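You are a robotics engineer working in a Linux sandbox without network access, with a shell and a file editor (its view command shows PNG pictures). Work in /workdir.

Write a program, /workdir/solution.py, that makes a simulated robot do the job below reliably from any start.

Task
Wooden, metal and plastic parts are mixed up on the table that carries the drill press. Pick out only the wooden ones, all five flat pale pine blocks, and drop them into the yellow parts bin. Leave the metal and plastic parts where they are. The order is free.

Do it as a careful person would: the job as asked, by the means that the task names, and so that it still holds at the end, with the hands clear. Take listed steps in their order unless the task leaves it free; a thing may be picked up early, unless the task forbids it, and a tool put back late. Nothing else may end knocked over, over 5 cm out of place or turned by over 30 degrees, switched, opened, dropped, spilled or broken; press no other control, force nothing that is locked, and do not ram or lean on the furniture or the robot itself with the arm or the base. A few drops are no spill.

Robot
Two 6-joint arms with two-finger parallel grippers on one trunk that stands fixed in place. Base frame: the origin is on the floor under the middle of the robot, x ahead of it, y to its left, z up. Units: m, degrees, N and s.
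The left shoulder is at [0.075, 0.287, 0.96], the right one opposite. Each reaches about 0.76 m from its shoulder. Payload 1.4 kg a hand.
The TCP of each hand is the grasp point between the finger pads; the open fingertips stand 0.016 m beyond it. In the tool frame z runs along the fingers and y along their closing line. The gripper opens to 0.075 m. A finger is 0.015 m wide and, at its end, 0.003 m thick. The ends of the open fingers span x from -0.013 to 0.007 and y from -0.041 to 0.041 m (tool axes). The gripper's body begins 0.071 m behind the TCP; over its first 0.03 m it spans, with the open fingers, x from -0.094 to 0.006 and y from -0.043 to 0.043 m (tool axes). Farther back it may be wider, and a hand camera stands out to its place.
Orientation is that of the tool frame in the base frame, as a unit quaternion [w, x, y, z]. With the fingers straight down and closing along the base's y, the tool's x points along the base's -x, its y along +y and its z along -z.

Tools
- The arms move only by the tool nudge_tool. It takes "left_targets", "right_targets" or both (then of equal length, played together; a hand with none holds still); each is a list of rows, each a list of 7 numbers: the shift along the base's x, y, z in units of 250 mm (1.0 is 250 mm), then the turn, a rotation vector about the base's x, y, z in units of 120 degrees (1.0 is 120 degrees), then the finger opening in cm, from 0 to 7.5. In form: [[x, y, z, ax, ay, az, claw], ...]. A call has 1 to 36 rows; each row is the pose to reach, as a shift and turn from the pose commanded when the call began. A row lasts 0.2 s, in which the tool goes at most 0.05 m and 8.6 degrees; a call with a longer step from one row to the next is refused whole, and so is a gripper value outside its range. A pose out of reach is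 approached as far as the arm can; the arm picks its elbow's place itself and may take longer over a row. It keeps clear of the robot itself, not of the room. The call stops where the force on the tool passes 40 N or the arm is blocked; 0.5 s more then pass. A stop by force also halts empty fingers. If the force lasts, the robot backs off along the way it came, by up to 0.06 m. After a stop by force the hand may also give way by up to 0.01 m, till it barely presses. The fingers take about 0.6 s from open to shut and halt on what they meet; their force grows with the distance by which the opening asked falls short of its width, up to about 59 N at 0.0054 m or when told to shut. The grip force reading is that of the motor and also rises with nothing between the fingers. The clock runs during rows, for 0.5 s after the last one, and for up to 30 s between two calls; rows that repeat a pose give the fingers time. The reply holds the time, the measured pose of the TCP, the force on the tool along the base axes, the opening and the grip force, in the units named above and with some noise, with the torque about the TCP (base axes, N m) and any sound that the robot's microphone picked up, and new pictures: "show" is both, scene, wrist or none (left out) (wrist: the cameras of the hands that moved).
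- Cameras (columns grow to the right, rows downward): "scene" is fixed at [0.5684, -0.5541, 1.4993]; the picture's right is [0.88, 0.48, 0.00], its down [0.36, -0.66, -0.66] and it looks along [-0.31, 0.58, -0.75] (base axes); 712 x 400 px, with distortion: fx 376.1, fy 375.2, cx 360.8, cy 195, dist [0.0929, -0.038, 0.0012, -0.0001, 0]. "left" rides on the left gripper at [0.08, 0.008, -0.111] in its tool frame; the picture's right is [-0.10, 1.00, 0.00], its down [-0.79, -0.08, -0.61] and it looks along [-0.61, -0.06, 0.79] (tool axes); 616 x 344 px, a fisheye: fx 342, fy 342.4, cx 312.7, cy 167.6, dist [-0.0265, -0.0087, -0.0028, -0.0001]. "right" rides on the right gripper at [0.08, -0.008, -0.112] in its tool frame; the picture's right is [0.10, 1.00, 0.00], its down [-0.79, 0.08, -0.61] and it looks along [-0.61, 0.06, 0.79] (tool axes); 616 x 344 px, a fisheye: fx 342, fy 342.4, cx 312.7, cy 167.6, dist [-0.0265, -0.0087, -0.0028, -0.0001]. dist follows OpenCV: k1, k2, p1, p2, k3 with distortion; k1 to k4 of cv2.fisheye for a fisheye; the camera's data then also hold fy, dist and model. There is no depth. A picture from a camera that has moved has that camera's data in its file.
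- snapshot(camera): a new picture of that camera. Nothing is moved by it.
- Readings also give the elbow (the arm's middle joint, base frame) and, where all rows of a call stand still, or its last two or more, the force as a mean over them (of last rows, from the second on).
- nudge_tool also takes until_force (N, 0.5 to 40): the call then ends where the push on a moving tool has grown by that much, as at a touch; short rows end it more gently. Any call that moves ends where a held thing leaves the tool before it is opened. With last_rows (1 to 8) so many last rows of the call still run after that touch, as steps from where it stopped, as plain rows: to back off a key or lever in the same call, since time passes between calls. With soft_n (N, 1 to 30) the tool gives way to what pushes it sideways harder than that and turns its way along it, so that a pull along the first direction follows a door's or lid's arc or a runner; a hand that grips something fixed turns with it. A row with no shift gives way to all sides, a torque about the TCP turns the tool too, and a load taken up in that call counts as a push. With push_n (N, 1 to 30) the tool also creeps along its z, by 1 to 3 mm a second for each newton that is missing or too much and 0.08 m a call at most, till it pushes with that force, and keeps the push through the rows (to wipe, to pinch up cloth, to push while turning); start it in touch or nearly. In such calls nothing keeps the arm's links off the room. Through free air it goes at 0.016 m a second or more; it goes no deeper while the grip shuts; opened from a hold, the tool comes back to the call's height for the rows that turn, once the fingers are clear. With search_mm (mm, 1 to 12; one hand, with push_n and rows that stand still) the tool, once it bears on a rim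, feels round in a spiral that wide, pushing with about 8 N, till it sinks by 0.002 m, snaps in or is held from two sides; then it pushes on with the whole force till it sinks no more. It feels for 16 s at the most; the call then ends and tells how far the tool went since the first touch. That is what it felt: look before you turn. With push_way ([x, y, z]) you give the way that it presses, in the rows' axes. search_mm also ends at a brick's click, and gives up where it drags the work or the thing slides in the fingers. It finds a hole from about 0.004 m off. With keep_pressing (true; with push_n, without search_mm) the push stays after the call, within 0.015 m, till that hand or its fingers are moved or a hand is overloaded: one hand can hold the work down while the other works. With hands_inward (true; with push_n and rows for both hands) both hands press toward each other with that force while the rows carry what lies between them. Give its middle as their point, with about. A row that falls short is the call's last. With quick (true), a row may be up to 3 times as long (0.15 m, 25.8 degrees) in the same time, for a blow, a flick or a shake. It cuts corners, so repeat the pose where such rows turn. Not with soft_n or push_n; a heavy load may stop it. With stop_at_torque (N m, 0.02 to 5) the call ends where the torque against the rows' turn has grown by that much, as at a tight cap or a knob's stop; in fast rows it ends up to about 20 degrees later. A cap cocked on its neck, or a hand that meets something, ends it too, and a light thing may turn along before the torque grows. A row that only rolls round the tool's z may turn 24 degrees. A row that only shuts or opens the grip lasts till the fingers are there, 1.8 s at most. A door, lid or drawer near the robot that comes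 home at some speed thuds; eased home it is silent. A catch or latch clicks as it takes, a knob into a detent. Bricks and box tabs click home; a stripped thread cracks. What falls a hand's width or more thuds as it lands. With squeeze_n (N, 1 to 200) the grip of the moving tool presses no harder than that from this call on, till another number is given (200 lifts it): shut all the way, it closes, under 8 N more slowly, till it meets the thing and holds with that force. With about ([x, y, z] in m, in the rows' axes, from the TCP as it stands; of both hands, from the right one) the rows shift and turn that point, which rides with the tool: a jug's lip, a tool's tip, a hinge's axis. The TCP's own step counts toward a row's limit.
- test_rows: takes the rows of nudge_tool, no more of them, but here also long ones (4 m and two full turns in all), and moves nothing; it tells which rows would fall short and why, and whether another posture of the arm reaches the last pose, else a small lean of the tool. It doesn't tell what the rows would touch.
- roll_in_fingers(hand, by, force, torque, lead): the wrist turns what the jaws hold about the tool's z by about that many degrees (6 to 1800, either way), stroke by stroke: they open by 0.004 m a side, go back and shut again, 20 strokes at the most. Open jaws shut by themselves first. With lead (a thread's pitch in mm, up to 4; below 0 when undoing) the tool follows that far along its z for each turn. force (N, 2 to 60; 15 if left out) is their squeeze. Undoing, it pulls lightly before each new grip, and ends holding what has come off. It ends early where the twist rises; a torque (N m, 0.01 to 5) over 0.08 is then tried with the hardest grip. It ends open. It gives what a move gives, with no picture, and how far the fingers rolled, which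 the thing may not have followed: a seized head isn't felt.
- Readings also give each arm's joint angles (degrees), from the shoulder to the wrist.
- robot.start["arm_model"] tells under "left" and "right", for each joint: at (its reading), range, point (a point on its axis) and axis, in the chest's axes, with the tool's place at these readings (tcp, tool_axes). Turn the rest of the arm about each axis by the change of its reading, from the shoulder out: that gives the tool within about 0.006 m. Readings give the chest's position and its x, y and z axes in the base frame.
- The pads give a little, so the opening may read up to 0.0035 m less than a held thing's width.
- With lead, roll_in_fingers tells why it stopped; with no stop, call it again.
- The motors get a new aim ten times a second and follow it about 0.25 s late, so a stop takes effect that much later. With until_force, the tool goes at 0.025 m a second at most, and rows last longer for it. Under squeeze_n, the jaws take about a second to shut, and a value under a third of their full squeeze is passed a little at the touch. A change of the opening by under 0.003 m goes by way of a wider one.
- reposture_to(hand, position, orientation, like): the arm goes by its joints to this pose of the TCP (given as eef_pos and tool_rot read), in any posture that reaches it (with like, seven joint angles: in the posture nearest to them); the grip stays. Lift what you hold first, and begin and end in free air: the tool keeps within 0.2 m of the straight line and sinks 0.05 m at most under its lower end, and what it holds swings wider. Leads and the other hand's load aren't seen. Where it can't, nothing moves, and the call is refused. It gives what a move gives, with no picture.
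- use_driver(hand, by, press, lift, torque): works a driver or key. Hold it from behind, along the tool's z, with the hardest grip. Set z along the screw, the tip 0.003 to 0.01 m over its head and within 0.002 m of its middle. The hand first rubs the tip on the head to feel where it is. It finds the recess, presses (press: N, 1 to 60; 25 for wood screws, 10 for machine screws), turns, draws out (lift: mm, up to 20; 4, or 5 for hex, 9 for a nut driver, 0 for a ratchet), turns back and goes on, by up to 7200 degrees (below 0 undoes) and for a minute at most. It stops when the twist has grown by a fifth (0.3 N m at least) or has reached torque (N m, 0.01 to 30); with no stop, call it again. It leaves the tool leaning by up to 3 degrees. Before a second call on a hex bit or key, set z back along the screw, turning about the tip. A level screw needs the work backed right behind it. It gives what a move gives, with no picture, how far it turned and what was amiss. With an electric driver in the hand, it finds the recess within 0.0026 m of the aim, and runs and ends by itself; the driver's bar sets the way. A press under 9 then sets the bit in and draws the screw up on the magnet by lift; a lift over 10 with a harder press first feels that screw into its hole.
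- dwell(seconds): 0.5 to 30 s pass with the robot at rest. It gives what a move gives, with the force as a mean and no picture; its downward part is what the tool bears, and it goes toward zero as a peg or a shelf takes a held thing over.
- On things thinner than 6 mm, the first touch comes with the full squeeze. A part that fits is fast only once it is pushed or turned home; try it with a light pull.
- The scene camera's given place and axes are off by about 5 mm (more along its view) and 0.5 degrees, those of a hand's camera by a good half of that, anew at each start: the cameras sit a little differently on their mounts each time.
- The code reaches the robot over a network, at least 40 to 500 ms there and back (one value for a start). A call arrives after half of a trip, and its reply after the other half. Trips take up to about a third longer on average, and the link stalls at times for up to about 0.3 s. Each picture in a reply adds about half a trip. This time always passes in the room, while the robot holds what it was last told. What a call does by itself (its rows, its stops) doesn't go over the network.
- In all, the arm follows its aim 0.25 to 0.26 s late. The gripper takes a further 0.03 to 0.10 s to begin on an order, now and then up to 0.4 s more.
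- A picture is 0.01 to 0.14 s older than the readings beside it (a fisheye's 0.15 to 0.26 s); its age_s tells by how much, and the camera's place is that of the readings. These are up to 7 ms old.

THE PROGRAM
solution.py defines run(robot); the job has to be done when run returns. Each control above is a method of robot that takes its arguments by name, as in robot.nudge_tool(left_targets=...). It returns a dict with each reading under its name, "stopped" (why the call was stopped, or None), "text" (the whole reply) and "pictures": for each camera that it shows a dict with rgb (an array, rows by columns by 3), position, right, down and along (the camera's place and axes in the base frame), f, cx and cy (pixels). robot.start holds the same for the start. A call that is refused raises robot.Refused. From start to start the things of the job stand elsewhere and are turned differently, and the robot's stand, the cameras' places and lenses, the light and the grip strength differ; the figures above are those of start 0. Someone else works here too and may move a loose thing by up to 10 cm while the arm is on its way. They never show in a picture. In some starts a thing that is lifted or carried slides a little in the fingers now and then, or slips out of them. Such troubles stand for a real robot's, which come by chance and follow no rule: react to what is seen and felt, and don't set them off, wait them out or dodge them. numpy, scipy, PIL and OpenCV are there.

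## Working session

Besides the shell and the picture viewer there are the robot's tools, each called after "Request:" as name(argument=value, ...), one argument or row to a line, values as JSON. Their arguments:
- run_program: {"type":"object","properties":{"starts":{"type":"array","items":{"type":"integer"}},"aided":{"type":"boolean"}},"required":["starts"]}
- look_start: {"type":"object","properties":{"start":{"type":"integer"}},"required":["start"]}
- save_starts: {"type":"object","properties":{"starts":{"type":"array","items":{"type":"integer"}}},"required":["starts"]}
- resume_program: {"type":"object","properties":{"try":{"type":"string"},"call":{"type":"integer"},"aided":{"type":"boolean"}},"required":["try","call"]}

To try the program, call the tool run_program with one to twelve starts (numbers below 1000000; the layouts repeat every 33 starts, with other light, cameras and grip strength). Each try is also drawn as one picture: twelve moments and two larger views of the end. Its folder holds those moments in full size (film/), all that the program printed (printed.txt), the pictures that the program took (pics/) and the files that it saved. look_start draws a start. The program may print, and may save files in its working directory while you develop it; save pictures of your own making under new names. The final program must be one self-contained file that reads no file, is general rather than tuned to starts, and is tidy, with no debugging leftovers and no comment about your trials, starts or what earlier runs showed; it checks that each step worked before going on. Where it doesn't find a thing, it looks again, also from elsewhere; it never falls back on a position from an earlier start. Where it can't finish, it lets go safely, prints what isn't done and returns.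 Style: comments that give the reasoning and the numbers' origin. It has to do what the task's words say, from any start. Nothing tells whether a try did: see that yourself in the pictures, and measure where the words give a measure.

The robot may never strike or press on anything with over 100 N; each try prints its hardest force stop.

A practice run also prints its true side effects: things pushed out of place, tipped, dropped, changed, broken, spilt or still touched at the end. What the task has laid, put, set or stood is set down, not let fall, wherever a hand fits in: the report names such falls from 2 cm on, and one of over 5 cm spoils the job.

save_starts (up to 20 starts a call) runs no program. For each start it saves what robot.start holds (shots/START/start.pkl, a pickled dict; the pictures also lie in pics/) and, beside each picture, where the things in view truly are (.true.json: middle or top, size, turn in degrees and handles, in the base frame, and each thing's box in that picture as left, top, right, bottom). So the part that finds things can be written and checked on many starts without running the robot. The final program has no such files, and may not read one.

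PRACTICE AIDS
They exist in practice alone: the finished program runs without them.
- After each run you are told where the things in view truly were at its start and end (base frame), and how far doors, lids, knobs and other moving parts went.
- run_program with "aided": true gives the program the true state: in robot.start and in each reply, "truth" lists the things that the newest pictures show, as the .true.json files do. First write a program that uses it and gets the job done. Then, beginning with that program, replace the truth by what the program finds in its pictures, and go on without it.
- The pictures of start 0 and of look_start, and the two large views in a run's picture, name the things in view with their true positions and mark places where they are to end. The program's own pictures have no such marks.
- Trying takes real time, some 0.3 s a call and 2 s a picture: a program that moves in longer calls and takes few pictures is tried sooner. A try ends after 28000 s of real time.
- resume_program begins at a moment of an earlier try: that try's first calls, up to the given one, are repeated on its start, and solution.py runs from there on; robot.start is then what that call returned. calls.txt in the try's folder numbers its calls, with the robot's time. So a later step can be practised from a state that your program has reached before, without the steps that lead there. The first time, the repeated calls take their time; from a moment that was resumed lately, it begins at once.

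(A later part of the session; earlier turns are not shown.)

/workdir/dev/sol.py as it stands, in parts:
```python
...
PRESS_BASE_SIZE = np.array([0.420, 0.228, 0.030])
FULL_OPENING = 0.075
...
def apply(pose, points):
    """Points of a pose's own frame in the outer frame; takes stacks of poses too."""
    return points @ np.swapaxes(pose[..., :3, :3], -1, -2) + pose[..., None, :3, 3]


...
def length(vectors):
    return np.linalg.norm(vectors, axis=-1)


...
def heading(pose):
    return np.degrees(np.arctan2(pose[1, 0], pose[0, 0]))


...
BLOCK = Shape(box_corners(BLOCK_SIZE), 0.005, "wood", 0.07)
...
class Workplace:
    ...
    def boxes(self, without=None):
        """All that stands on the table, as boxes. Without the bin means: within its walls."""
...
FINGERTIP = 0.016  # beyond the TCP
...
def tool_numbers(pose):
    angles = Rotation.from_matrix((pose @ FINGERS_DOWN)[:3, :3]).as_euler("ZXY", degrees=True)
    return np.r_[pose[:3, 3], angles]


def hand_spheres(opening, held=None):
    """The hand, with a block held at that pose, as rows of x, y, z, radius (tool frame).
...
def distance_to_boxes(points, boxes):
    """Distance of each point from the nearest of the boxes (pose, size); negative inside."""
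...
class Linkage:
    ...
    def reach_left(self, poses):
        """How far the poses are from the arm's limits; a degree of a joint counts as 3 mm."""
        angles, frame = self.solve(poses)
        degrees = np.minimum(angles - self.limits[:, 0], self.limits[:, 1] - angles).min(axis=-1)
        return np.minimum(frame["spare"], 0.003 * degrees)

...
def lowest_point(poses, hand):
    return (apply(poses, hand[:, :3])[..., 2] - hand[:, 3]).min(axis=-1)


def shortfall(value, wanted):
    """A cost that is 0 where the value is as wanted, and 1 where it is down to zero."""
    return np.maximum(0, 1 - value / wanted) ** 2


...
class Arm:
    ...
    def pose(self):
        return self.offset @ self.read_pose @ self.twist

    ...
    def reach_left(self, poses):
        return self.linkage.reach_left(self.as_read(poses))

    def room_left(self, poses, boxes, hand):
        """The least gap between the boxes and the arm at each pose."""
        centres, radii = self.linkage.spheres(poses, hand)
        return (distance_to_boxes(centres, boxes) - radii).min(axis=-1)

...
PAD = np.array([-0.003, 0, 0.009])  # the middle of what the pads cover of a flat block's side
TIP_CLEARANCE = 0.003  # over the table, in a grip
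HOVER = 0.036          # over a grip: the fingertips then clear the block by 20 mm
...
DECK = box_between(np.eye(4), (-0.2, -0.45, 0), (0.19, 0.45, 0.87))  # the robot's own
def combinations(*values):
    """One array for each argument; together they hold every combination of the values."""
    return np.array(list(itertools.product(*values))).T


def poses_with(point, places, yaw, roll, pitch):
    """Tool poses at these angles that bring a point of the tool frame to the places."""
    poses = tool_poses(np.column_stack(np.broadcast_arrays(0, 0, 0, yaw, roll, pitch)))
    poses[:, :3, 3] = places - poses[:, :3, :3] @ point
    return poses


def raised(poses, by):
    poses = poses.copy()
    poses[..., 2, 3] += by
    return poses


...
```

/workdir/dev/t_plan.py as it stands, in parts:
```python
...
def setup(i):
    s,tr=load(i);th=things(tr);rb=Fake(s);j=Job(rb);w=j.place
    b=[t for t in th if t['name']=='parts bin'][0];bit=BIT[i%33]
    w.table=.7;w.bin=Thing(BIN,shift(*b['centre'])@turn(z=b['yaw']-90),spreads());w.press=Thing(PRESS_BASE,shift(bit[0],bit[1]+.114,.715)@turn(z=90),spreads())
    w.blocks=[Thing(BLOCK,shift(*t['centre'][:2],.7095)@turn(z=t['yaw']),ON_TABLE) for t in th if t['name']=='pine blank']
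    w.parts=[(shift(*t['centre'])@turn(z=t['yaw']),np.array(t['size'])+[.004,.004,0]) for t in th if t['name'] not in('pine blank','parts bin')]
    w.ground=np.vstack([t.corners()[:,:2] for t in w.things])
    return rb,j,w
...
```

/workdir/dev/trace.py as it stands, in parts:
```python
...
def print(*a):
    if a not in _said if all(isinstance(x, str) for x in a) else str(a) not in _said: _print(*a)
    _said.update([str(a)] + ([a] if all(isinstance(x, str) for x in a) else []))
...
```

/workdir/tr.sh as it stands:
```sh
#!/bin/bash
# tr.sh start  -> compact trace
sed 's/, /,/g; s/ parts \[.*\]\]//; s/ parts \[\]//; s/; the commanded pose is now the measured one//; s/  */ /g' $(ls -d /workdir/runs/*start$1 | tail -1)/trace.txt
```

```bash
cd /workdir; rm -rf runs/009_start101 runs/010_start101; for s in 101 133; do echo == $s; ./tr.sh $s | grep -E "^[A-Z]|look|left the tool" | cut -c1-230 | sed 's/corr \[[^]]*\]//; s/marks.*)\]//' | grep -B3 -A6 "^SETBACK.*left the tool" ; done
```

```text
== 101
 look 4  seen [(428,5,93),(400,-117,86),(533,-65,67)] kept [(488,-186,84),(357,-262,25)] 
 look 5  seen [(533,-65,67)] kept [(400,-117,86),(488,-186,84),(357,-262,25)]  held [-5.5 0.1 11.1] -3
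STORE ['left']
SETBACK ('stopped in row 18 (left hand): the held thing left the tool',)
 35.1 l n24 at [404,107,872,-22,0,-19] lag [6,-35,40] F [-2.5,1.9,1.1] w 0.0 stopped in row 18 (left hand): the held thing left the tool {'heard': 'thud','stopped in row 18 (left hand)': 'the held thing left the tool; the commande
RECOVER []
PICK ['left',(400,-117,86)]
 look 6  seen [(357,-262,25),(488,-187,84),(400,-116,86)] kept [(533,-65,67)] 
 look 7  seen [(399,-117,86),(357,-261,24),(488,-187,84)] kept [(533,-65,67)] 
 look 8  seen [(489,-186,84),(533,-66,67)] kept [(357,-261,24)]  held [17. -0.4 -1.5] -27
--
 look 29  seen [(487,-187,84),(432,-38,40)] kept [(356,-257,23)] 
 look 30  seen [(488,-187,84)] kept [(356,-257,23)]  held [-2. -0.1 9. ] -12
STORE ['left']
SETBACK ('stopped in row 8 (left hand): the held thing left the tool',)
 286.6 l n30 at [402,2,828,-135,-2,-12] lag [-63,-142,1] F [-7.4,7.3,0.1] w 0.0 stopped in row 8 (left hand): the held thing left the tool {'stopped in row 8 (left hand)': 'the held thing left the tool; the commanded pose is now t
RECOVER []
PICK ['right',(488,-187,84)]
 look 31  seen [(486,-187,85)] kept [(356,-257,23)] 
 look 32  seen [(487,-185,84),(356,-259,24)] kept [] 
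 look 33  seen [(356,-259,24)] kept []  held [-7.3 -0. 10. ] -0
--
PICK ['left',(431,-39,20)]
 look 51  seen [(429,-39,20)] kept [] 
 look 52  seen [(430,-39,20)] kept [] 
SETBACK ('stopped in row 4 (left hand): the held thing left the tool',)
 470.8 l n 4 at [422,-37,740,19,1,-11] lag [-4,3,-11] F [-0.3,0.5,0.7] w 0.0 stopped in row 4 (left hand): the held thing left the tool {'stopped in row 4 (left hand)': 'the held thing left the tool; the commanded pose is now the 
RECOVER []
SEARCH []
 look 53  seen [(426,-33,19)] kept [] 
 look 54  seen [(406,-52,19)] kept [] 
 look 55  seen [(407,-48,19)] kept [] 
== 133
PICK ['left',(440,-75,85)]
 look 8  seen [(439,-74,85),(525,-82,91),(378,-191,5),(542,-202,70)] kept [] 
 look 9  seen [(439,-74,85),(524,-82,91),(379,-191,5),(541,-202,70)] kept [] 
SETBACK ('stopped in row 4 (left hand): the held thing left the tool',)
 66.7 l n 4 at [437,-67,744,-95,0,-24] lag [-2,1,-9] F [0.4,0.6,-0.5] w 0.0 stopped in row 4 (left hand): the held thing left the tool {'stopped in row 4 (left hand)': 'the held thing left the tool; the commanded pose is now the m
RECOVER []
PICK ['right',(524,-82,91)]
 look 10  seen [(524,-82,91),(430,-71,83)] kept [(379,-191,5),(541,-202,70)] 
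 look 11  seen [(524,-82,91),(430,-72,83),(379,-191,5)] kept [(541,-202,70)] 
SETBACK ('stopped in row 4 (right hand): the held thing left the tool',)
 93.0 r n 4 at [522,-83,747,-89,-1,15] lag [-3,-1,-7] F [-0.6,-0.5,-0.2] w 0.0 stopped in row 4 (right hand): the held thing left the tool {'stopped in row 4 (right hand)': 'the held thing left the tool; the commanded pose is now 
RECOVER []
PICK ['right',(430,-72,83)]
 look 12  seen [(429,-73,83),(515,-87,89)] kept [(379,-191,5),(541,-202,70)] 
 look 13  seen [(429,-72,83),(516,-86,89)] kept [(379,-191,5),(541,-202,70)] 
 look 14  seen [(516,-86,89)] kept [(379,-191,5),(541,-202,70)]  held [-23.6 -0.5 21.7] -23
--
 look 38  seen [(469,-20,20)] kept [(379,-193,4)] 
 look 39  seen [] kept [(379,-193,4)]  held [-0.1 0.2 10.7] -23
STORE ['left']
SETBACK ('stopped in row 9 (left hand): the held thing left the tool',)
 322.9 l n14 at [435,45,836,15,1,-22] lag [-17,-111,0] F [-4.3,2.6,-0.1] w 0.0 stopped in row 9 (left hand): the held thing left the tool {'stopped in row 9 (left hand)': 'the held thing left the tool; the commanded pose is now th
RECOVER []
SLIDE ['left',(379,-193,4)]
 look 40  seen [(379,-194,4)] kept [] 
 look 41  seen [(387,-195,6)] kept [] 
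PICK ['right',(387,-195,6)]
```

```bash
cd /workdir; for s in 101 133; do echo == $s; ./tr.sh $s | grep -E "^[A-Z]|look" | cut -c1-230 | sed 's/corr \[[^]]*\]//; s/marks.*)\]//' | awk '/look 3[3-9]|look 4[0-6]/' ; done; grep -h -o "held \[.*" runs/008*/trace.txt | tr -s ' ' | tr '\n' ';'
```

```text
== 101
 look 33  seen [(356,-259,24)] kept []  held [-7.3 -0. 10. ] -0
 look 34  seen [] kept [(356,-259,24)]  held [-7.6 0. 10.4] 0
 look 35  seen [] kept [(356,-259,24),(430,-100,100)] 
 look 36  seen [(428,-99,99),(358,-259,24)] kept [] 
 look 37  seen [(428,-98,98)] kept [(358,-259,24)] 
 look 38  seen [] kept [(358,-259,24)]  held [-0.7 -0.1 12.3] -24
 look 39  seen [] kept [(358,-259,24)]  held [-4.4 0.1 13.4] -26
 look 40  seen [(405,-5,39)] kept [(358,-259,24)] 
 look 41  seen [(406,-12,39)] kept [(358,-259,24)] 
 look 42  seen [(408,-11,39)] kept [(358,-259,24)] 
 look 43  seen [] kept [(358,-259,24)]  held [-0.2 -0. 9.6] 1
 look 44  seen [] kept [(358,-259,24)]  held [ 0. 0.1 12.4] 4
 look 45  seen [] kept [(358,-259,24)] 
 look 46  seen [(358,-260,24)] kept [] 
== 133
 look 33  seen [(541,-204,70),(379,-192,5)] kept [] 
 look 34  seen [(379,-193,4)] kept []  held [-0.6 -0. 12.5] -24
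 look 35  seen [] kept [(379,-193,4)]  held [-0.6 -0.1 12. ] -24
 look 36  seen [(468,-21,21)] kept [(379,-193,4)] 
 look 37  seen [(469,-20,20)] kept [(379,-193,4)] 
 look 38  seen [(469,-20,20)] kept [(379,-193,4)] 
 look 39  seen [] kept [(379,-193,4)]  held [-0.1 0.2 10.7] -23
 look 40  seen [(379,-194,4)] kept [] 
 look 41  seen [(387,-195,6)] kept [] 
 look 42  seen [(385,-196,7),(438,-2,15)] kept [] 
 look 43  seen [(384,-197,7),(437,-2,15)] kept [] 
 look 44  seen [(437,-1,14),(385,-196,7)] kept [] 
 look 45  seen [(437,-1,15)] kept [(385,-196,7)] 
 look 46  seen [] kept [(385,-196,7)]  held [-0.4 0.2 13.7] -25
held [-5.5 0.1 11.1] -3;held [17. -0.4 -1.5] -27;held [20.5 -0.4 1.7] -36;held [ 3.6 -0. 16.3] -37;held [ 3.3 -0.2 16.2] -37;held [-2. -0.1 9. ] -12;held [-7.3 -0. 10. ] -0;held [-7.6 0. 10.4] 0;held [-0.7 -0.1 12.3] -24;held [-4.4 0.1 13.4] -26;held [-0.2 -0. 9.6] 1;held [ 0. 0.1 12.4] 4;held [ 1.5 0. 11.6] -13;held [ 1.4 -0. 11.3] -12;held [-2.8 0.2 10.2] -12;held [-2.1 0.3 9.3] -11;held [-15.6 -0. 21.5] -24;held [-15.7 0.4 21.7] -23;held [-17. -0.1 25.5] -36;held [-16.3 0. 25.1] -36;held [-2.9 0.2 10.7] -22;held [-2.4 0.4 11.2] -24;held [-4.1 0.2 10.7] -12;held [-3.4 0.2 10.3] -11;held [-13.6 -0.1 24.5] -36;held [-13.6 0.1 23.8] -36;held [-4.8 0.2 9.4] -12;held [-4.6 0.3 10.1] -12;held [-5.2 -0. 10.3] -12;held [-5.1 0.1 9.9] -11;held [-3.8 0.2 9.7] -12;held [-3.2 0.3 9.2] -12;held [-22.7 0.2 8.4] -1;held [-23.2 0.1 8.9] 2;held [-23.9 0. 14.1] -11;held [-23.4 0.2 13.7] -11;held [-18.3 -0.2 24.7] -36;held [-18.1 -0.2 24.1] -36;held [-1.5 -0. 11. ] -12;held [-1.3 0.1 10.6] -11;held [ 2.7 -0.1 13.5] -36;held [ 2.9 -0.1 13.5] -36;held [-2.9 0. 9.8] -12;held [-2.6 0.1 9.4] -11;held [-0.9 0. 11. ] -12;held [-1. 0. 11.3] -12;held [-24. 0.1 15.4] -12;held [-23.4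 0.2 14.9] -11;held [-30.6 0.1 7.4] -2;held [-22.8 0.2 10.4] 1;held [ 2.7 -0.1 11.5] -36;held [ 2.7 -0.1 11.1] -36;held [-25.7 -0.1 13.8] -11;held [-25.5 0.4 13.5] -10;held [-14.4 -0. 25.7] -36;held [-14.3 -0.1 25.2] -37;held [-1.1 0.1 13. ] -35;held [-1.3 0.1 12.7] -35;held [-0.9 0. 11.6] -12;held [-0.7 0.1 11.5] -12;held [-24. 0. 9.4] 0;held [-24.4 0. 10.2] 1;held [-23.6 -0.5 21.7] -23;held [-24.3 -0.7 22.4] -23;held [ 0.4 0.2 13.8] -23;held [ 0.7 0.3 14.4] -24;held [-4.2 0. 11. ] 16;held [-4.4 -0.1 11. ] 16;held [-3.7 0.1 10.7] -24;held [-1.2 0.2 14.4] -26;held [-0.6 -0. 12.5] -24;held [-0.6 -0.1 12. ] -24;held [-0.1 0.2 10.7] -23;held [-0.4 0.2 13.7] -25;held [-0.4 0.2 13.8] -25;held [21.9 -0.3 9.5] -1;held [21.4 -0.2 10. ] -1;held [-3.4 0.1 11. ] -23;held [-3.1 0.3 10.5] -23;held [-1.8 0. 10.1] 1;held [-0.7 -0.1 9.2] 3;held [-2. 0.1 11. ] -12;held [-1.7 0.2 10.3] -11;held [-11.6 0.2 26.3] -36;held [-10.9 0.6 26.7] -37;held [-0.2 -0.1 13.1] -24;held [-0.4 -0. 13.1] -24;held [-3.4 0. 9.9] -11;held [-3. 0.1 9.2] -11;held [-1.1 -0. 12. ] -12;held [-0.8 -0. 13.2] -11;held [-2.7 0.1 12. ] -12;held [-2.3 0.1 11.4] -12;
```

```bash
cd /workdir; for s in 102 103 133; do echo == $s; ./tr.sh $s | awk '/^SLIDE/{p=1} /^(PICK|STORE|HAND|SEARCH)/{p=0} p' | cut -c1-170 | sed 's/corr \[[^]]*\]//; s/marks.*//' ; done; ./tr.sh 101 | sed -n 131,175p | cut -c1-150 | sed 's/corr \[[^]]*\]//; s/marks.*//'
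```

```text
== 102
SLIDE ['left',(326,17,0)]
 65.9 l n25 at [336,34,841,-120,0,-1] lag [1,0,4] F [-0.8,1.1,-0.3] w 0.0751 
 look 12  seen [(454,-127,13),(453,-16,105),(327,17,0),(427,-277,87)] kept [] 
 68.1 l n 2 at [338,33,836,-119,1,-5] lag [1,-1,3] F [0.8,-0.4,1.3] w 0.0 
 70.0 l n 6 at [330,14,758,-120,0,-1] lag [3,-3,7] F [-0.8,1.1,0.8] w 0.0 
 70.8 l n 1 at [327,17,751,-120,0,0] lag [2,-2,6] F [-0.6,1.5,1.2] w 0.0 
 72.3 l n 4 at [325,18,733,-120,0,1] lag [1,-1,9] F [-3.1,3.4,4.7] w 0.0 
 75.0 l n10 at [355,-26,733,-119,-1,2] lag [2,5,10] F [-6.6,9.5,6.2] w 0.0 
 76.2 l n 3 at [353,-21,754,-119,-2,2] lag [-2,5,-9] F [-0.8,0.8,-1.9] w 0.0 
 78.5 l n 8 at [363,-10,830,-120,0,0] lag [1,-1,-6] F [2.0,-4.0,-1.2] w 0.0 
 80.0 l n 2 at [362,-9,830,-120,0,0] lag [0,0,-6] F [1.0,-2.5,-1.3] w 0.0751 
 look 13  seen [(347,-14,1),(458,-129,14),(454,-18,105)] kept [(427,-277,87)] 
SLIDE ['left',(455,-18,105)]
 114.0 l n16 at [426,-30,839,20,-1,-30] lag [-2,-3,2] F [-4.3,5.1,-0.5] w 0.0751 
 look 19  seen [(454,-20,105),(455,-130,14)] kept [(428,-281,87)] 
 116.2 l n 2 at [429,-29,834,20,2,-29] lag [-2,-3,2] F [-2.3,3.1,0.9] w 0.0 
 118.3 l n 7 at [445,-24,758,20,0,-30] lag [-2,-2,5] F [-4.0,3.6,0.9] w 0.0 
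 119.2 l n 1 at [447,-22,753,20,0,-30] lag [-1,-1,5] F [-3.9,3.9,1.6] w 0.0 
 120.6 l n 4 at [448,-23,738,20,0,-30] lag [0,-2,12] F [-3.9,4.5,3.2] w 0.0 
 123.2 l n10 at [425,-36,739,21,-2,-33] lag [18,-4,13] F [4.3,-3.2,1.6] w 0.0 
 124.5 l n 3 at [422,-32,757,21,0,-32] lag [-3,4,-12] F [-0.5,0.7,-1.5] w 0.0 
 126.8 l n 8 at [395,-34,830,20,1,-30] lag [1,4,-8] F [0.2,1.2,-2.0] w 0.0 
 128.4 l n 2 at [395,-36,831,20,1,-30] lag [1,3,-7] F [0.5,-0.6,-2.5] w 0.0751 
 look 20  seen [(455,-132,13),(448,-24,104)] kept [(428,-281,87)] 
== 103
SLIDE ['left',(363,-5,177)]
 51.8 l n24 at [363,-4,839,-119,0,-1] lag [0,1,2] F [-2.5,3.8,0.5] w 0.075 
 look 8  seen [(479,-80,39),(363,-6,177),(489,-201,0),(483,-294,13)] kept [] 
SETBACK ('no room to slide the block',)
RECOVER []
SLIDE ['left',(365,-6,176)]
 128.4 l n31 at [365,-6,840,-120,0,0] lag [0,0,3] F [-2.6,4.6,0.8] w 0.075 
 look 19  seen [(489,-202,0),(365,-6,177),(483,-293,13)] kept [] 
 130.2 l n 2 at [364,-1,836,-120,0,2] lag [0,1,3] F [-1.1,1.6,-0.2] w 0.0 
 132.1 l n 6 at [367,-8,757,-120,1,0] lag [2,-2,5] F [-1.1,-0.5,1.5] w 0.0 
 132.8 l n 1 at [364,-6,752,-120,0,0] lag [1,-2,5] F [-2.3,3.0,2.0] w 0.0 
 133.8 l n 2 at [365,-6,734,-120,0,0] lag [1,-3,9] F [-2.6,1.2,3.4] w 0.0 
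 135.2 l n 4 at [368,-13,734,-120,-2,1] lag [-3,4,9] F [-4.0,4.2,3.5] w 0.0 
 136.8 l n 5 at [383,-35,735,-120,1,0] lag [1,4,10] F [0.0,-0.3,2.2] w 0.0 
 138.1 l n 4 at [386,-46,734,-120,0,0] lag [2,6,10] F [-3.3,5.5,3.4] w 0.0 
 139.5 l n 4 at [393,-62,735,-120,1,0] lag [3,6,10] F [-4.1,6.9,3.5] w 0.0 
 140.7 l n 3 at [391,-57,761,-120,0,0] lag [-3,5,-10] F [0.4,-0.1,-2.3] w 0.0 
 142.9 l n 8 at [396,-34,831,-120,-1,0] lag [-1,-1,-6] F [5.0,-5.2,-0.5] w 0.0 
 144.3 l n 2 at [395,-33,831,-120,-1,0] lag [-2,1,-6] F [2.3,-2.7,-2.2] w 0.0745 
 look 20  seen [(390,-51,178),(489,-202,0),(482,-294,13)] kept [] 
== 133
SLIDE ['left',(379,-193,4)]
 330.1 l n18 at [329,-108,825,-60,0,-44] lag [-2,2,-7] F [2.7,-1.3,-1.2] w 0.0749 
 look 40  seen [(379,-194,4)] kept [] 
 332.2 l n 2 at [327,-104,825,-58,1,-43] lag [-3,1,-7] F [2.0,-1.9,-1.0] w 0.0 
 334.3 l n 7 at [371,-188,750,-40,0,-45] lag [0,-1,2] F [-1.1,1.7,1.6] w 0.0 
 335.2 l n 1 at [372,-190,751,-40,0,-46] lag [2,-4,5] F [0.4,-1.3,1.7] w 0.0 
 336.1 l n 1 at [371,-186,747,-40,0,-45] lag [2,-3,4] F [2.5,-4.5,0.8] w 0.0 
 337.2 l n 2 at [372,-188,732,-40,0,-46] lag [3,-5,11] F [-2.8,6.2,4.0] w 0.0 
 338.7 l n 4 at [386,-191,731,-40,0,-46] lag [2,-9,11] F [-3.4,4.7,2.9] w 0.0 
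 340.2 l n 4 at [402,-186,731,-40,0,-46] lag [2,-9,11] F [-2.3,3.2,1.9] w 0.0 
 341.6 l n 4 at [418,-184,731,-40,0,-46] lag [1,-9,10] F [-4.4,3.9,2.9] w 0.0 
 343.1 l n 4 at [433,-183,729,-40,0,-46] lag [1,-8,8] F [-4.3,5.5,1.1] w 0.0 
 344.4 l n 3 at [429,-180,748,-40,1,-44] lag [-5,3,-17] F [0.1,0.6,-3.1] w 0.0 
 346.9 l n 9 at [352,-130,821,-40,0,-44] lag [-3,-1,-11] F [2.8,-4.4,-1.2] w 0.0 
 348.8 l n 2 at [353,-130,821,-41,0,-44] lag [-3,-1,-12] F [0.1,0.1,0.0] w 0.075 
 look 41  seen [(387,-195,6)] kept [] 
 182.3 l n 7 at [517,-65,746,-20,0,-45] lag [-1,0,2] F [-3.9,2.8,2.3] w 0.0 
 183.3 l n 1 at [519,-65,746,-20,0,-45] lag [-1,-1,2] F [-4.4,3.7,2.2] w 0.0 
 184.4 l n 2 at [522,-66,728,-20,0,-46] lag [2,-2,9] F [-4.1,2.0,2.5] w 0.0 
 186.2 l n 5 at [510,-69,726,-20,-1,-47] lag [11,-5,7] F [5.0,-2.7,-0.1] w 0.0 
 188.1 l n 6 at [473,-63,717,-20,0,-44] lag [3,1,-2] F [1.0,-0.9,-0.9] w 0.0 
 189.7 l n 4 at [457,-67,710,-20,0,-44] lag [-1,4,-9] F [3.5,-3.4,-3.0] w 0.0 
 191.2 l n 4 at [440,-71,710,-20,-1,-46] lag [-1,3,-9] F [2.3,-2.5,-3.5] w 0.0 
 192.3 l n 2 at [442,-70,740,-20,-1,-46] lag [2,1,-6] F [1.6,-3.3,-2.1] w 0.0 
 194.9 l n 9 at [372,-43,824,-21,0,-45] lag [3,-3,-6] F [3.3,-2.5,-1.7] w 0.0 
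 196.5 l n 2 at [371,-40,823,-21,0,-44] lag [2,-1,-7] F [2.1,-2.1,-1.6] w 0.0749 
 look 20  seen [(490,-186,84),(359,-257,23),(530,-69,61)] kept [] 
SLIDE ['left',(530,-69,61)]
 199.3 l n 6 at [440,-37,832,-20,0,-45] lag [0,-1,2] F [-3.8,4.1,1.8] w 0.0749 
 look 21  seen [(490,-186,84),(529,-69,62),(359,-258,23)] kept [] 
 201.6 l n 2 at [440,-38,832,-21,0,-46] lag [1,-1,2] F [-0.6,-0.4,1.2] w 0.0 
 203.8 l n 7 at [517,-67,748,-20,0,-45] lag [-1,-2,3] F [-3.6,2.8,2.9] w 0.0 
 204.7 l n 1 at [520,-66,748,-20,0,-45] lag [1,-3,6] F [-2.8,1.8,1.7] w 0.0 
 205.7 l n 1 at [519,-65,744,-20,0,-45] lag [2,-2,5] F [-0.2,0.3,0.6] w 0.0 
 206.8 l n 2 at [520,-67,727,-20,0,-45] lag [4,-4,10] F [-3.5,2.5,2.8] w 0.0 
 208.5 l n 5 at [507,-70,726,-20,-1,-47] lag [11,-7,9] F [4.7,-4.4,0.3] w 0.0 
 210.5 l n 6 at [482,-68,726,-19,0,-46] lag [14,-6,9] F [4.2,-2.6,-0.3] w 0.0 
 212.2 l n 5 at [460,-69,726,-20,0,-45] lag [15,-6,10] F [4.7,-2.2,-0.6] w 0.0 
 213.9 l n 5 at [439,-70,726,-20,0,-45] lag [16,-6,9] F [3.8,-3.6,-0.3] w 0.0 
 215.2 l n 3 at [436,-67,752,-20,1,-44] lag [-3,3,-11] F [-1.0,0.7,-2.2] w 0.0 
 217.6 l n 8 at [371,-42,826,-21,0,-45] lag [2,-3,-3] F [2.9,-1.9,-2.0] w 0.0 
 219.2 l n 2 at [370,-41,825,-21,0,-45] lag [1,-2,-5] F [2.2,-2.5,-1.3] w 0.0746 
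 look 22  seen [(356,-257,23),(487,-185,84),(471,-71,62)] kept [] 
PICK ['right',(471,-71,62)]
 225.1 l n22 at [269,407,994,0,-1,0] lag [-1,-3,0] F [-3.0,-2.1,-2.0] w 0.0746 
 229.5 r n18 at [427,-147,815,61,0,-36] lag [-6,-4,1] F [-4.4,-1.4,0.6] w 0.0749 
 look 23  seen [(473,-72,61)] kept [(356,-257,23),(487,-185,84)] 
 232.3 r n 7 at [465,-80,755,61,0,-36] lag [-4,-1,4] F [-4.0,-1.8,2.4] w 0.0749 
 233.3 r n 1 at [470,-79,750,61,0,-36] lag [-4,-1,4] F [-4.1,-1.9,2.0] w 0.0749 
 look 24  seen [(474,-73,61)] kept [(356,-257,23),(487,-185,84)] 
 235.0 r n 2 at [471,-78,744,61,0,-36] lag [-3,0,5] F [-2.4,-1.5,2.0] w 0.0749 
 236.2 r n 2 at [469,-80,734,60,0,-36] lag [-4,0,5] F [-2.1,-0.2,1.6] w 0.0749 
 237.3 r n 2 at [470,-79,728,61,0,-36] lag [-3,1,5] F [-2.9,-1.4,2.1] w 0.0749 
 238.4 r n 2 at [470,-80,720,61,0,-36] lag [-3,1,4] F [-1.2,-0.5,2.3] w 0.0749 
 239.6 r n 2 at [471,-79,714,61,0,-36] lag [-3,1,3] F [-0.5,0.8,1.3] w 0.0749 
 241.4 r n 2 at [471,-79,714,60,0,-36] lag [-3,1,3] F [-1.8,-0.3,1.4] w 0.0591 
 242.9 r n 4 at [468,-80,745,61,0,-36] lag [-2,0,-6] F [2.8,0.9,-2.7] w 0.0587 
 look 25  seen [] kept [(356,-257,23),(487,-185,84)] 
HAND_OVER ['right']
 246.3 r n 9 at [363,-95,815,40,0,-37] lag [-4,-2,-5] F [3.5,0.4,-1.4] w 0.0587 
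 look 26  seen [(487,-186,84)] kept [(356,-257,23)] 
```

```bash
cd /workdir/dev; export OPENBLAS_NUM_THREADS=1; cat > t12.py <<'E'
from t_plan import *
def grip(self,pose,without,leans,pitches=(24,12,0,-12,-24,-36),offsets=(-.025,0,.025)):
    hand=hand_spheres(FULL_OPENING);across=pose[:3,1]
    side,pitch,offset,lean=combinations((-1,1),pitches,offsets,leans)
    x,y,z=np.outer(across,side)
    poses=poses_with(PAD,pose[:3,3]+np.outer(offset,pose[:3,0]),np.degrees(np.arctan2(-x,y)),lean,pitch)
    poses=raised(poses,np.maximum(0,self.place.table+TIP_CLEARANCE-lowest_point(poses,hand)))
    S=np.array([poses,raised(poses,HOVER)]);reach=self.arm.reach_left(S).min(0);room=self.arm.room_left(S,self.place.boxes(without)+[DECK],hand).min(0)
    c=2*shortfall(reach,.04)+2*shortfall(room,.02)+((pitch+12)/45)**2*.3+(offset/.04)**2*.3;k=c.argmin()
    return c[k],f"{self.arm.side[0]} room{room[k]*1e3:.0f} reach{reach[k]*1e3:.0f} y{tool_numbers(poses[k])[3]:.0f} p{pitch[k]:.0f} l{lean[k]:.0f} o{offset[k]*1e3:.0f}"
for i in range(20):
    rb,j,w=setup(i)
    while w.blocks:
        R=[(min(grip(p,b.pose,b,(0,)) for p in j.plan.values()),min(grip(p,b.pose,b,(0,-5,5,-10,10)) for p in j.plan.values()),b) for b in w.blocks]
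        a,c,b=min(R,key=lambda r:r[1][0]);w.blocks.remove(b)
        if a[0]>.6: print(i,f"({b.pose[0,3]*100:.0f},{b.pose[1,3]*100:.0f},{heading(b.pose)%180:.0f}) {a[0]:.1f} {a[1]:45} {c[0]:.1f} {c[1]}")
E
python t12.py
```

```text
1 (39,-19,5) 1.3 r room5 reach76 y5 p-36 l0 o-25               0.9 r room8 reach143 y5 p-12 l10 o-25
2 (53,-7,66) 4.9 r room-11 reach111 y66 p-36 l0 o-25           2.7 r room-2 reach139 y66 p-36 l-10 o-25
3 (46,-13,13) 1.2 l room18 reach14 y-167 p24 l0 o25             0.2 l room22 reach49 y13 p-36 l-10 o25
3 (33,2,0) 6.0 l room-15 reach150 y-0 p-12 l0 o0             2.5 l room-2 reach83 y0 p0 l10 o0
3 (46,-2,104) 7.6 l room-19 reach95 y-76 p-24 l0 o-25           5.4 r room-13 reach70 y104 p0 l-10 o0
4 (36,-0,177) 6.2 r room-14 reach30 y-3 p12 l0 o25              2.6 r room-2 reach95 y-3 p0 l10 o25
5 (49,-2,70) 0.7 r room10 reach126 y70 p-36 l0 o25             0.1 r room28 reach134 y70 p-36 l-10 o0
9 (40,-7,93) 0.9 r room8 reach144 y93 p-12 l0 o-25             0.5 r room10 reach169 y93 p-12 l-10 o0
10 (39,-3,178) 4.4 r room-9 reach59 y-2 p0 l0 o25                1.5 r room4 reach38 y-2 p12 l10 o25
10 (54,-9,69) 4.2 r room-8 reach107 y69 p-36 l0 o-25            4.1 r room-8 reach139 y69 p-36 l-10 o-25
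12 (51,-4,123) 1.2 r room14 reach15 y123 p12 l0 o-25             0.2 r room21 reach56 y123 p12 l-10 o-25
12 (55,-16,124) 0.8 r room10 reach54 y124 p24 l0 o25              0.6 r room11 reach62 y124 p12 l-10 o25
13 (53,-3,62) 4.1 r room-8 reach111 y62 p-36 l0 o25             0.6 r room12 reach134 y62 p-36 l-10 o25
14 (38,6,12) 2.3 l room-1 reach160 y12 p-36 l0 o25             0.8 l room8 reach158 y12 p-36 l10 o0
15 (41,4,2) 1.8 l room2 reach165 y2 p-36 l0 o25               0.5 l room11 reach64 y2 p-12 l10 o-25
15 (57,-12,69) 1.9 r room2 reach72 y69 p-36 l0 o-25              1.1 r room7 reach54 y69 p-36 l5 o-25
16 (56,-10,103) 3.1 r room7 reach1 y-77 p24 l0 o-25               0.2 r room23 reach42 y-77 p24 l10 o0
16 (39,5,166) 1.2 r room7 reach39 y166 p24 l0 o-25              0.5 l room11 reach179 y-14 p-24 l10 o-25
16 (56,5,174) 2.3 l room-0 reach58 y-6 p-36 l0 o-25             1.0 l room6 reach64 y-6 p-36 l10 o0
18 (55,-26,88) 1.9 r room1 reach51 y88 p-24 l0 o-25              1.4 r room4 reach95 y88 p-12 l-10 o-25
18 (51,-4,144) 4.1 r room-8 reach26 y-36 p-12 l0 o-25            2.6 r room-2 reach46 y-36 p-12 l5 o-25
19 (35,2,3) 1.5 l room4 reach51 y3 p12 l0 o25                 0.3 r room16 reach38 y3 p12 l10 o25
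19 (46,-13,89) 0.7 l room10 reach43 y-91 p-36 l0 o-25            0.4 l room13 reach39 y-91 p-24 l10 o-25
```

```bash
cd /workdir/dev; export OPENBLAS_NUM_THREADS=1; cat > t13.py <<'E'
from t_plan import *
def touch(self,b,rolls,pitches):
    hand=hand_spheres(0)
    yaw,roll,pitch,u,v=combinations(np.arange(-160,161,20),rolls,pitches,(-.03,0,.03),(-.015,0,.015))
    poses=poses_with([0,0,FINGERTIP],apply(b.pose,np.c_[u,v,0*u]),yaw,roll,pitch)
    poses=raised(poses,.719-lowest_point(poses,hand))
    S=np.array([poses,raised(poses,.02)]);reach=self.arm.reach_left(S).min(0);room=self.arm.room_left(S,self.place.boxes(b)+[DECK],hand).min(0)
    c=2*shortfall(reach,.03)+2*shortfall(room,.015)+(pitch**2+roll**2)/60**2;k=c.argmin()
    return c[k],f"{self.arm.side[0]} room{room[k]*1e3:.0f} reach{reach[k]*1e3:.0f} y{yaw[k]:.0f} r{roll[k]:.0f} p{pitch[k]:.0f}"
for i,xy in [(2,(53,-7)),(3,(46,-2)),(10,(54,-9)),(13,(53,-3)),(15,(57,-12)),(16,(56,-10)),(16,(56,5)),(18,(51,-4)),(18,(55,-26))]:
    rb,j,w=setup(i);b=min(w.blocks,key=lambda b:length(b.pose[:2,3]-np.array(xy)/100));w.blocks=[b]
    print(i,xy,*[f"{a[0]:.1f} {a[1]:38}" for R,P in(((0,),(0,)),((0,),(-30,-15,0,15,30)),((-30,-15,0,15,30),(-30,-15,0,15,30))) for a in [min(touch(p,b,R,P) for p in j.plan.values())]], 'gap',distance_to_boxes(apply(b.pose,np.r_[BLOCK.points,BLOCK.corners]),[(w.press.pose,PRESS_BASE_SIZE)]).min().round(3))
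E
python t13.py
```

```text
2 (53, -7) 0.1 r room17 reach23 y140 r0 p0            0.1 r room27 reach33 y120 r0 p15           0.1 l room17 reach30 y-140 r15 p0          gap 0.007
3 (46, -2) 2.0 l room0 reach64 y-140 r0 p0            0.1 l room35 reach71 y-140 r0 p15          0.1 l room35 reach71 y-140 r0 p15          gap -0.011
10 (54, -9) 0.4 r room15 reach16 y140 r0 p0            0.1 r room17 reach33 y120 r0 p15           0.1 r room20 reach99 y100 r-15 p0          gap 0.007
13 (53, -3) 0.0 r room25 reach38 y140 r0 p0            0.0 r room25 reach38 y140 r0 p0            0.0 r room25 reach38 y140 r0 p0            gap 0.012
15 (57, -12) 0.0 r room14 reach27 y120 r0 p0            0.0 r room14 reach27 y120 r0 p0            0.0 r room14 reach27 y120 r0 p0            gap 0.017
16 (56, -10) 0.1 r room32 reach24 y140 r0 p0            0.1 r room58 reach38 y140 r0 p15           0.1 r room19 reach59 y-80 r15 p0           gap 0.041
16 (56, 5) 0.1 l room21 reach23 y-140 r0 p0           0.1 l room32 reach39 y-140 r0 p15          0.1 l room32 reach39 y-140 r0 p15          gap 0.025
18 (51, -4) 0.2 r room11 reach37 y140 r0 p0            0.1 r room16 reach45 y-80 r0 p15           0.1 l room24 reach62 y-140 r15 p0          gap 0.021
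18 (55, -26) 0.0 r room25 reach42 y-100 r0 p0           0.0 r room25 reach42 y-100 r0 p0           0.0 r room25 reach42 y-100 r0 p0           gap 0.036
```

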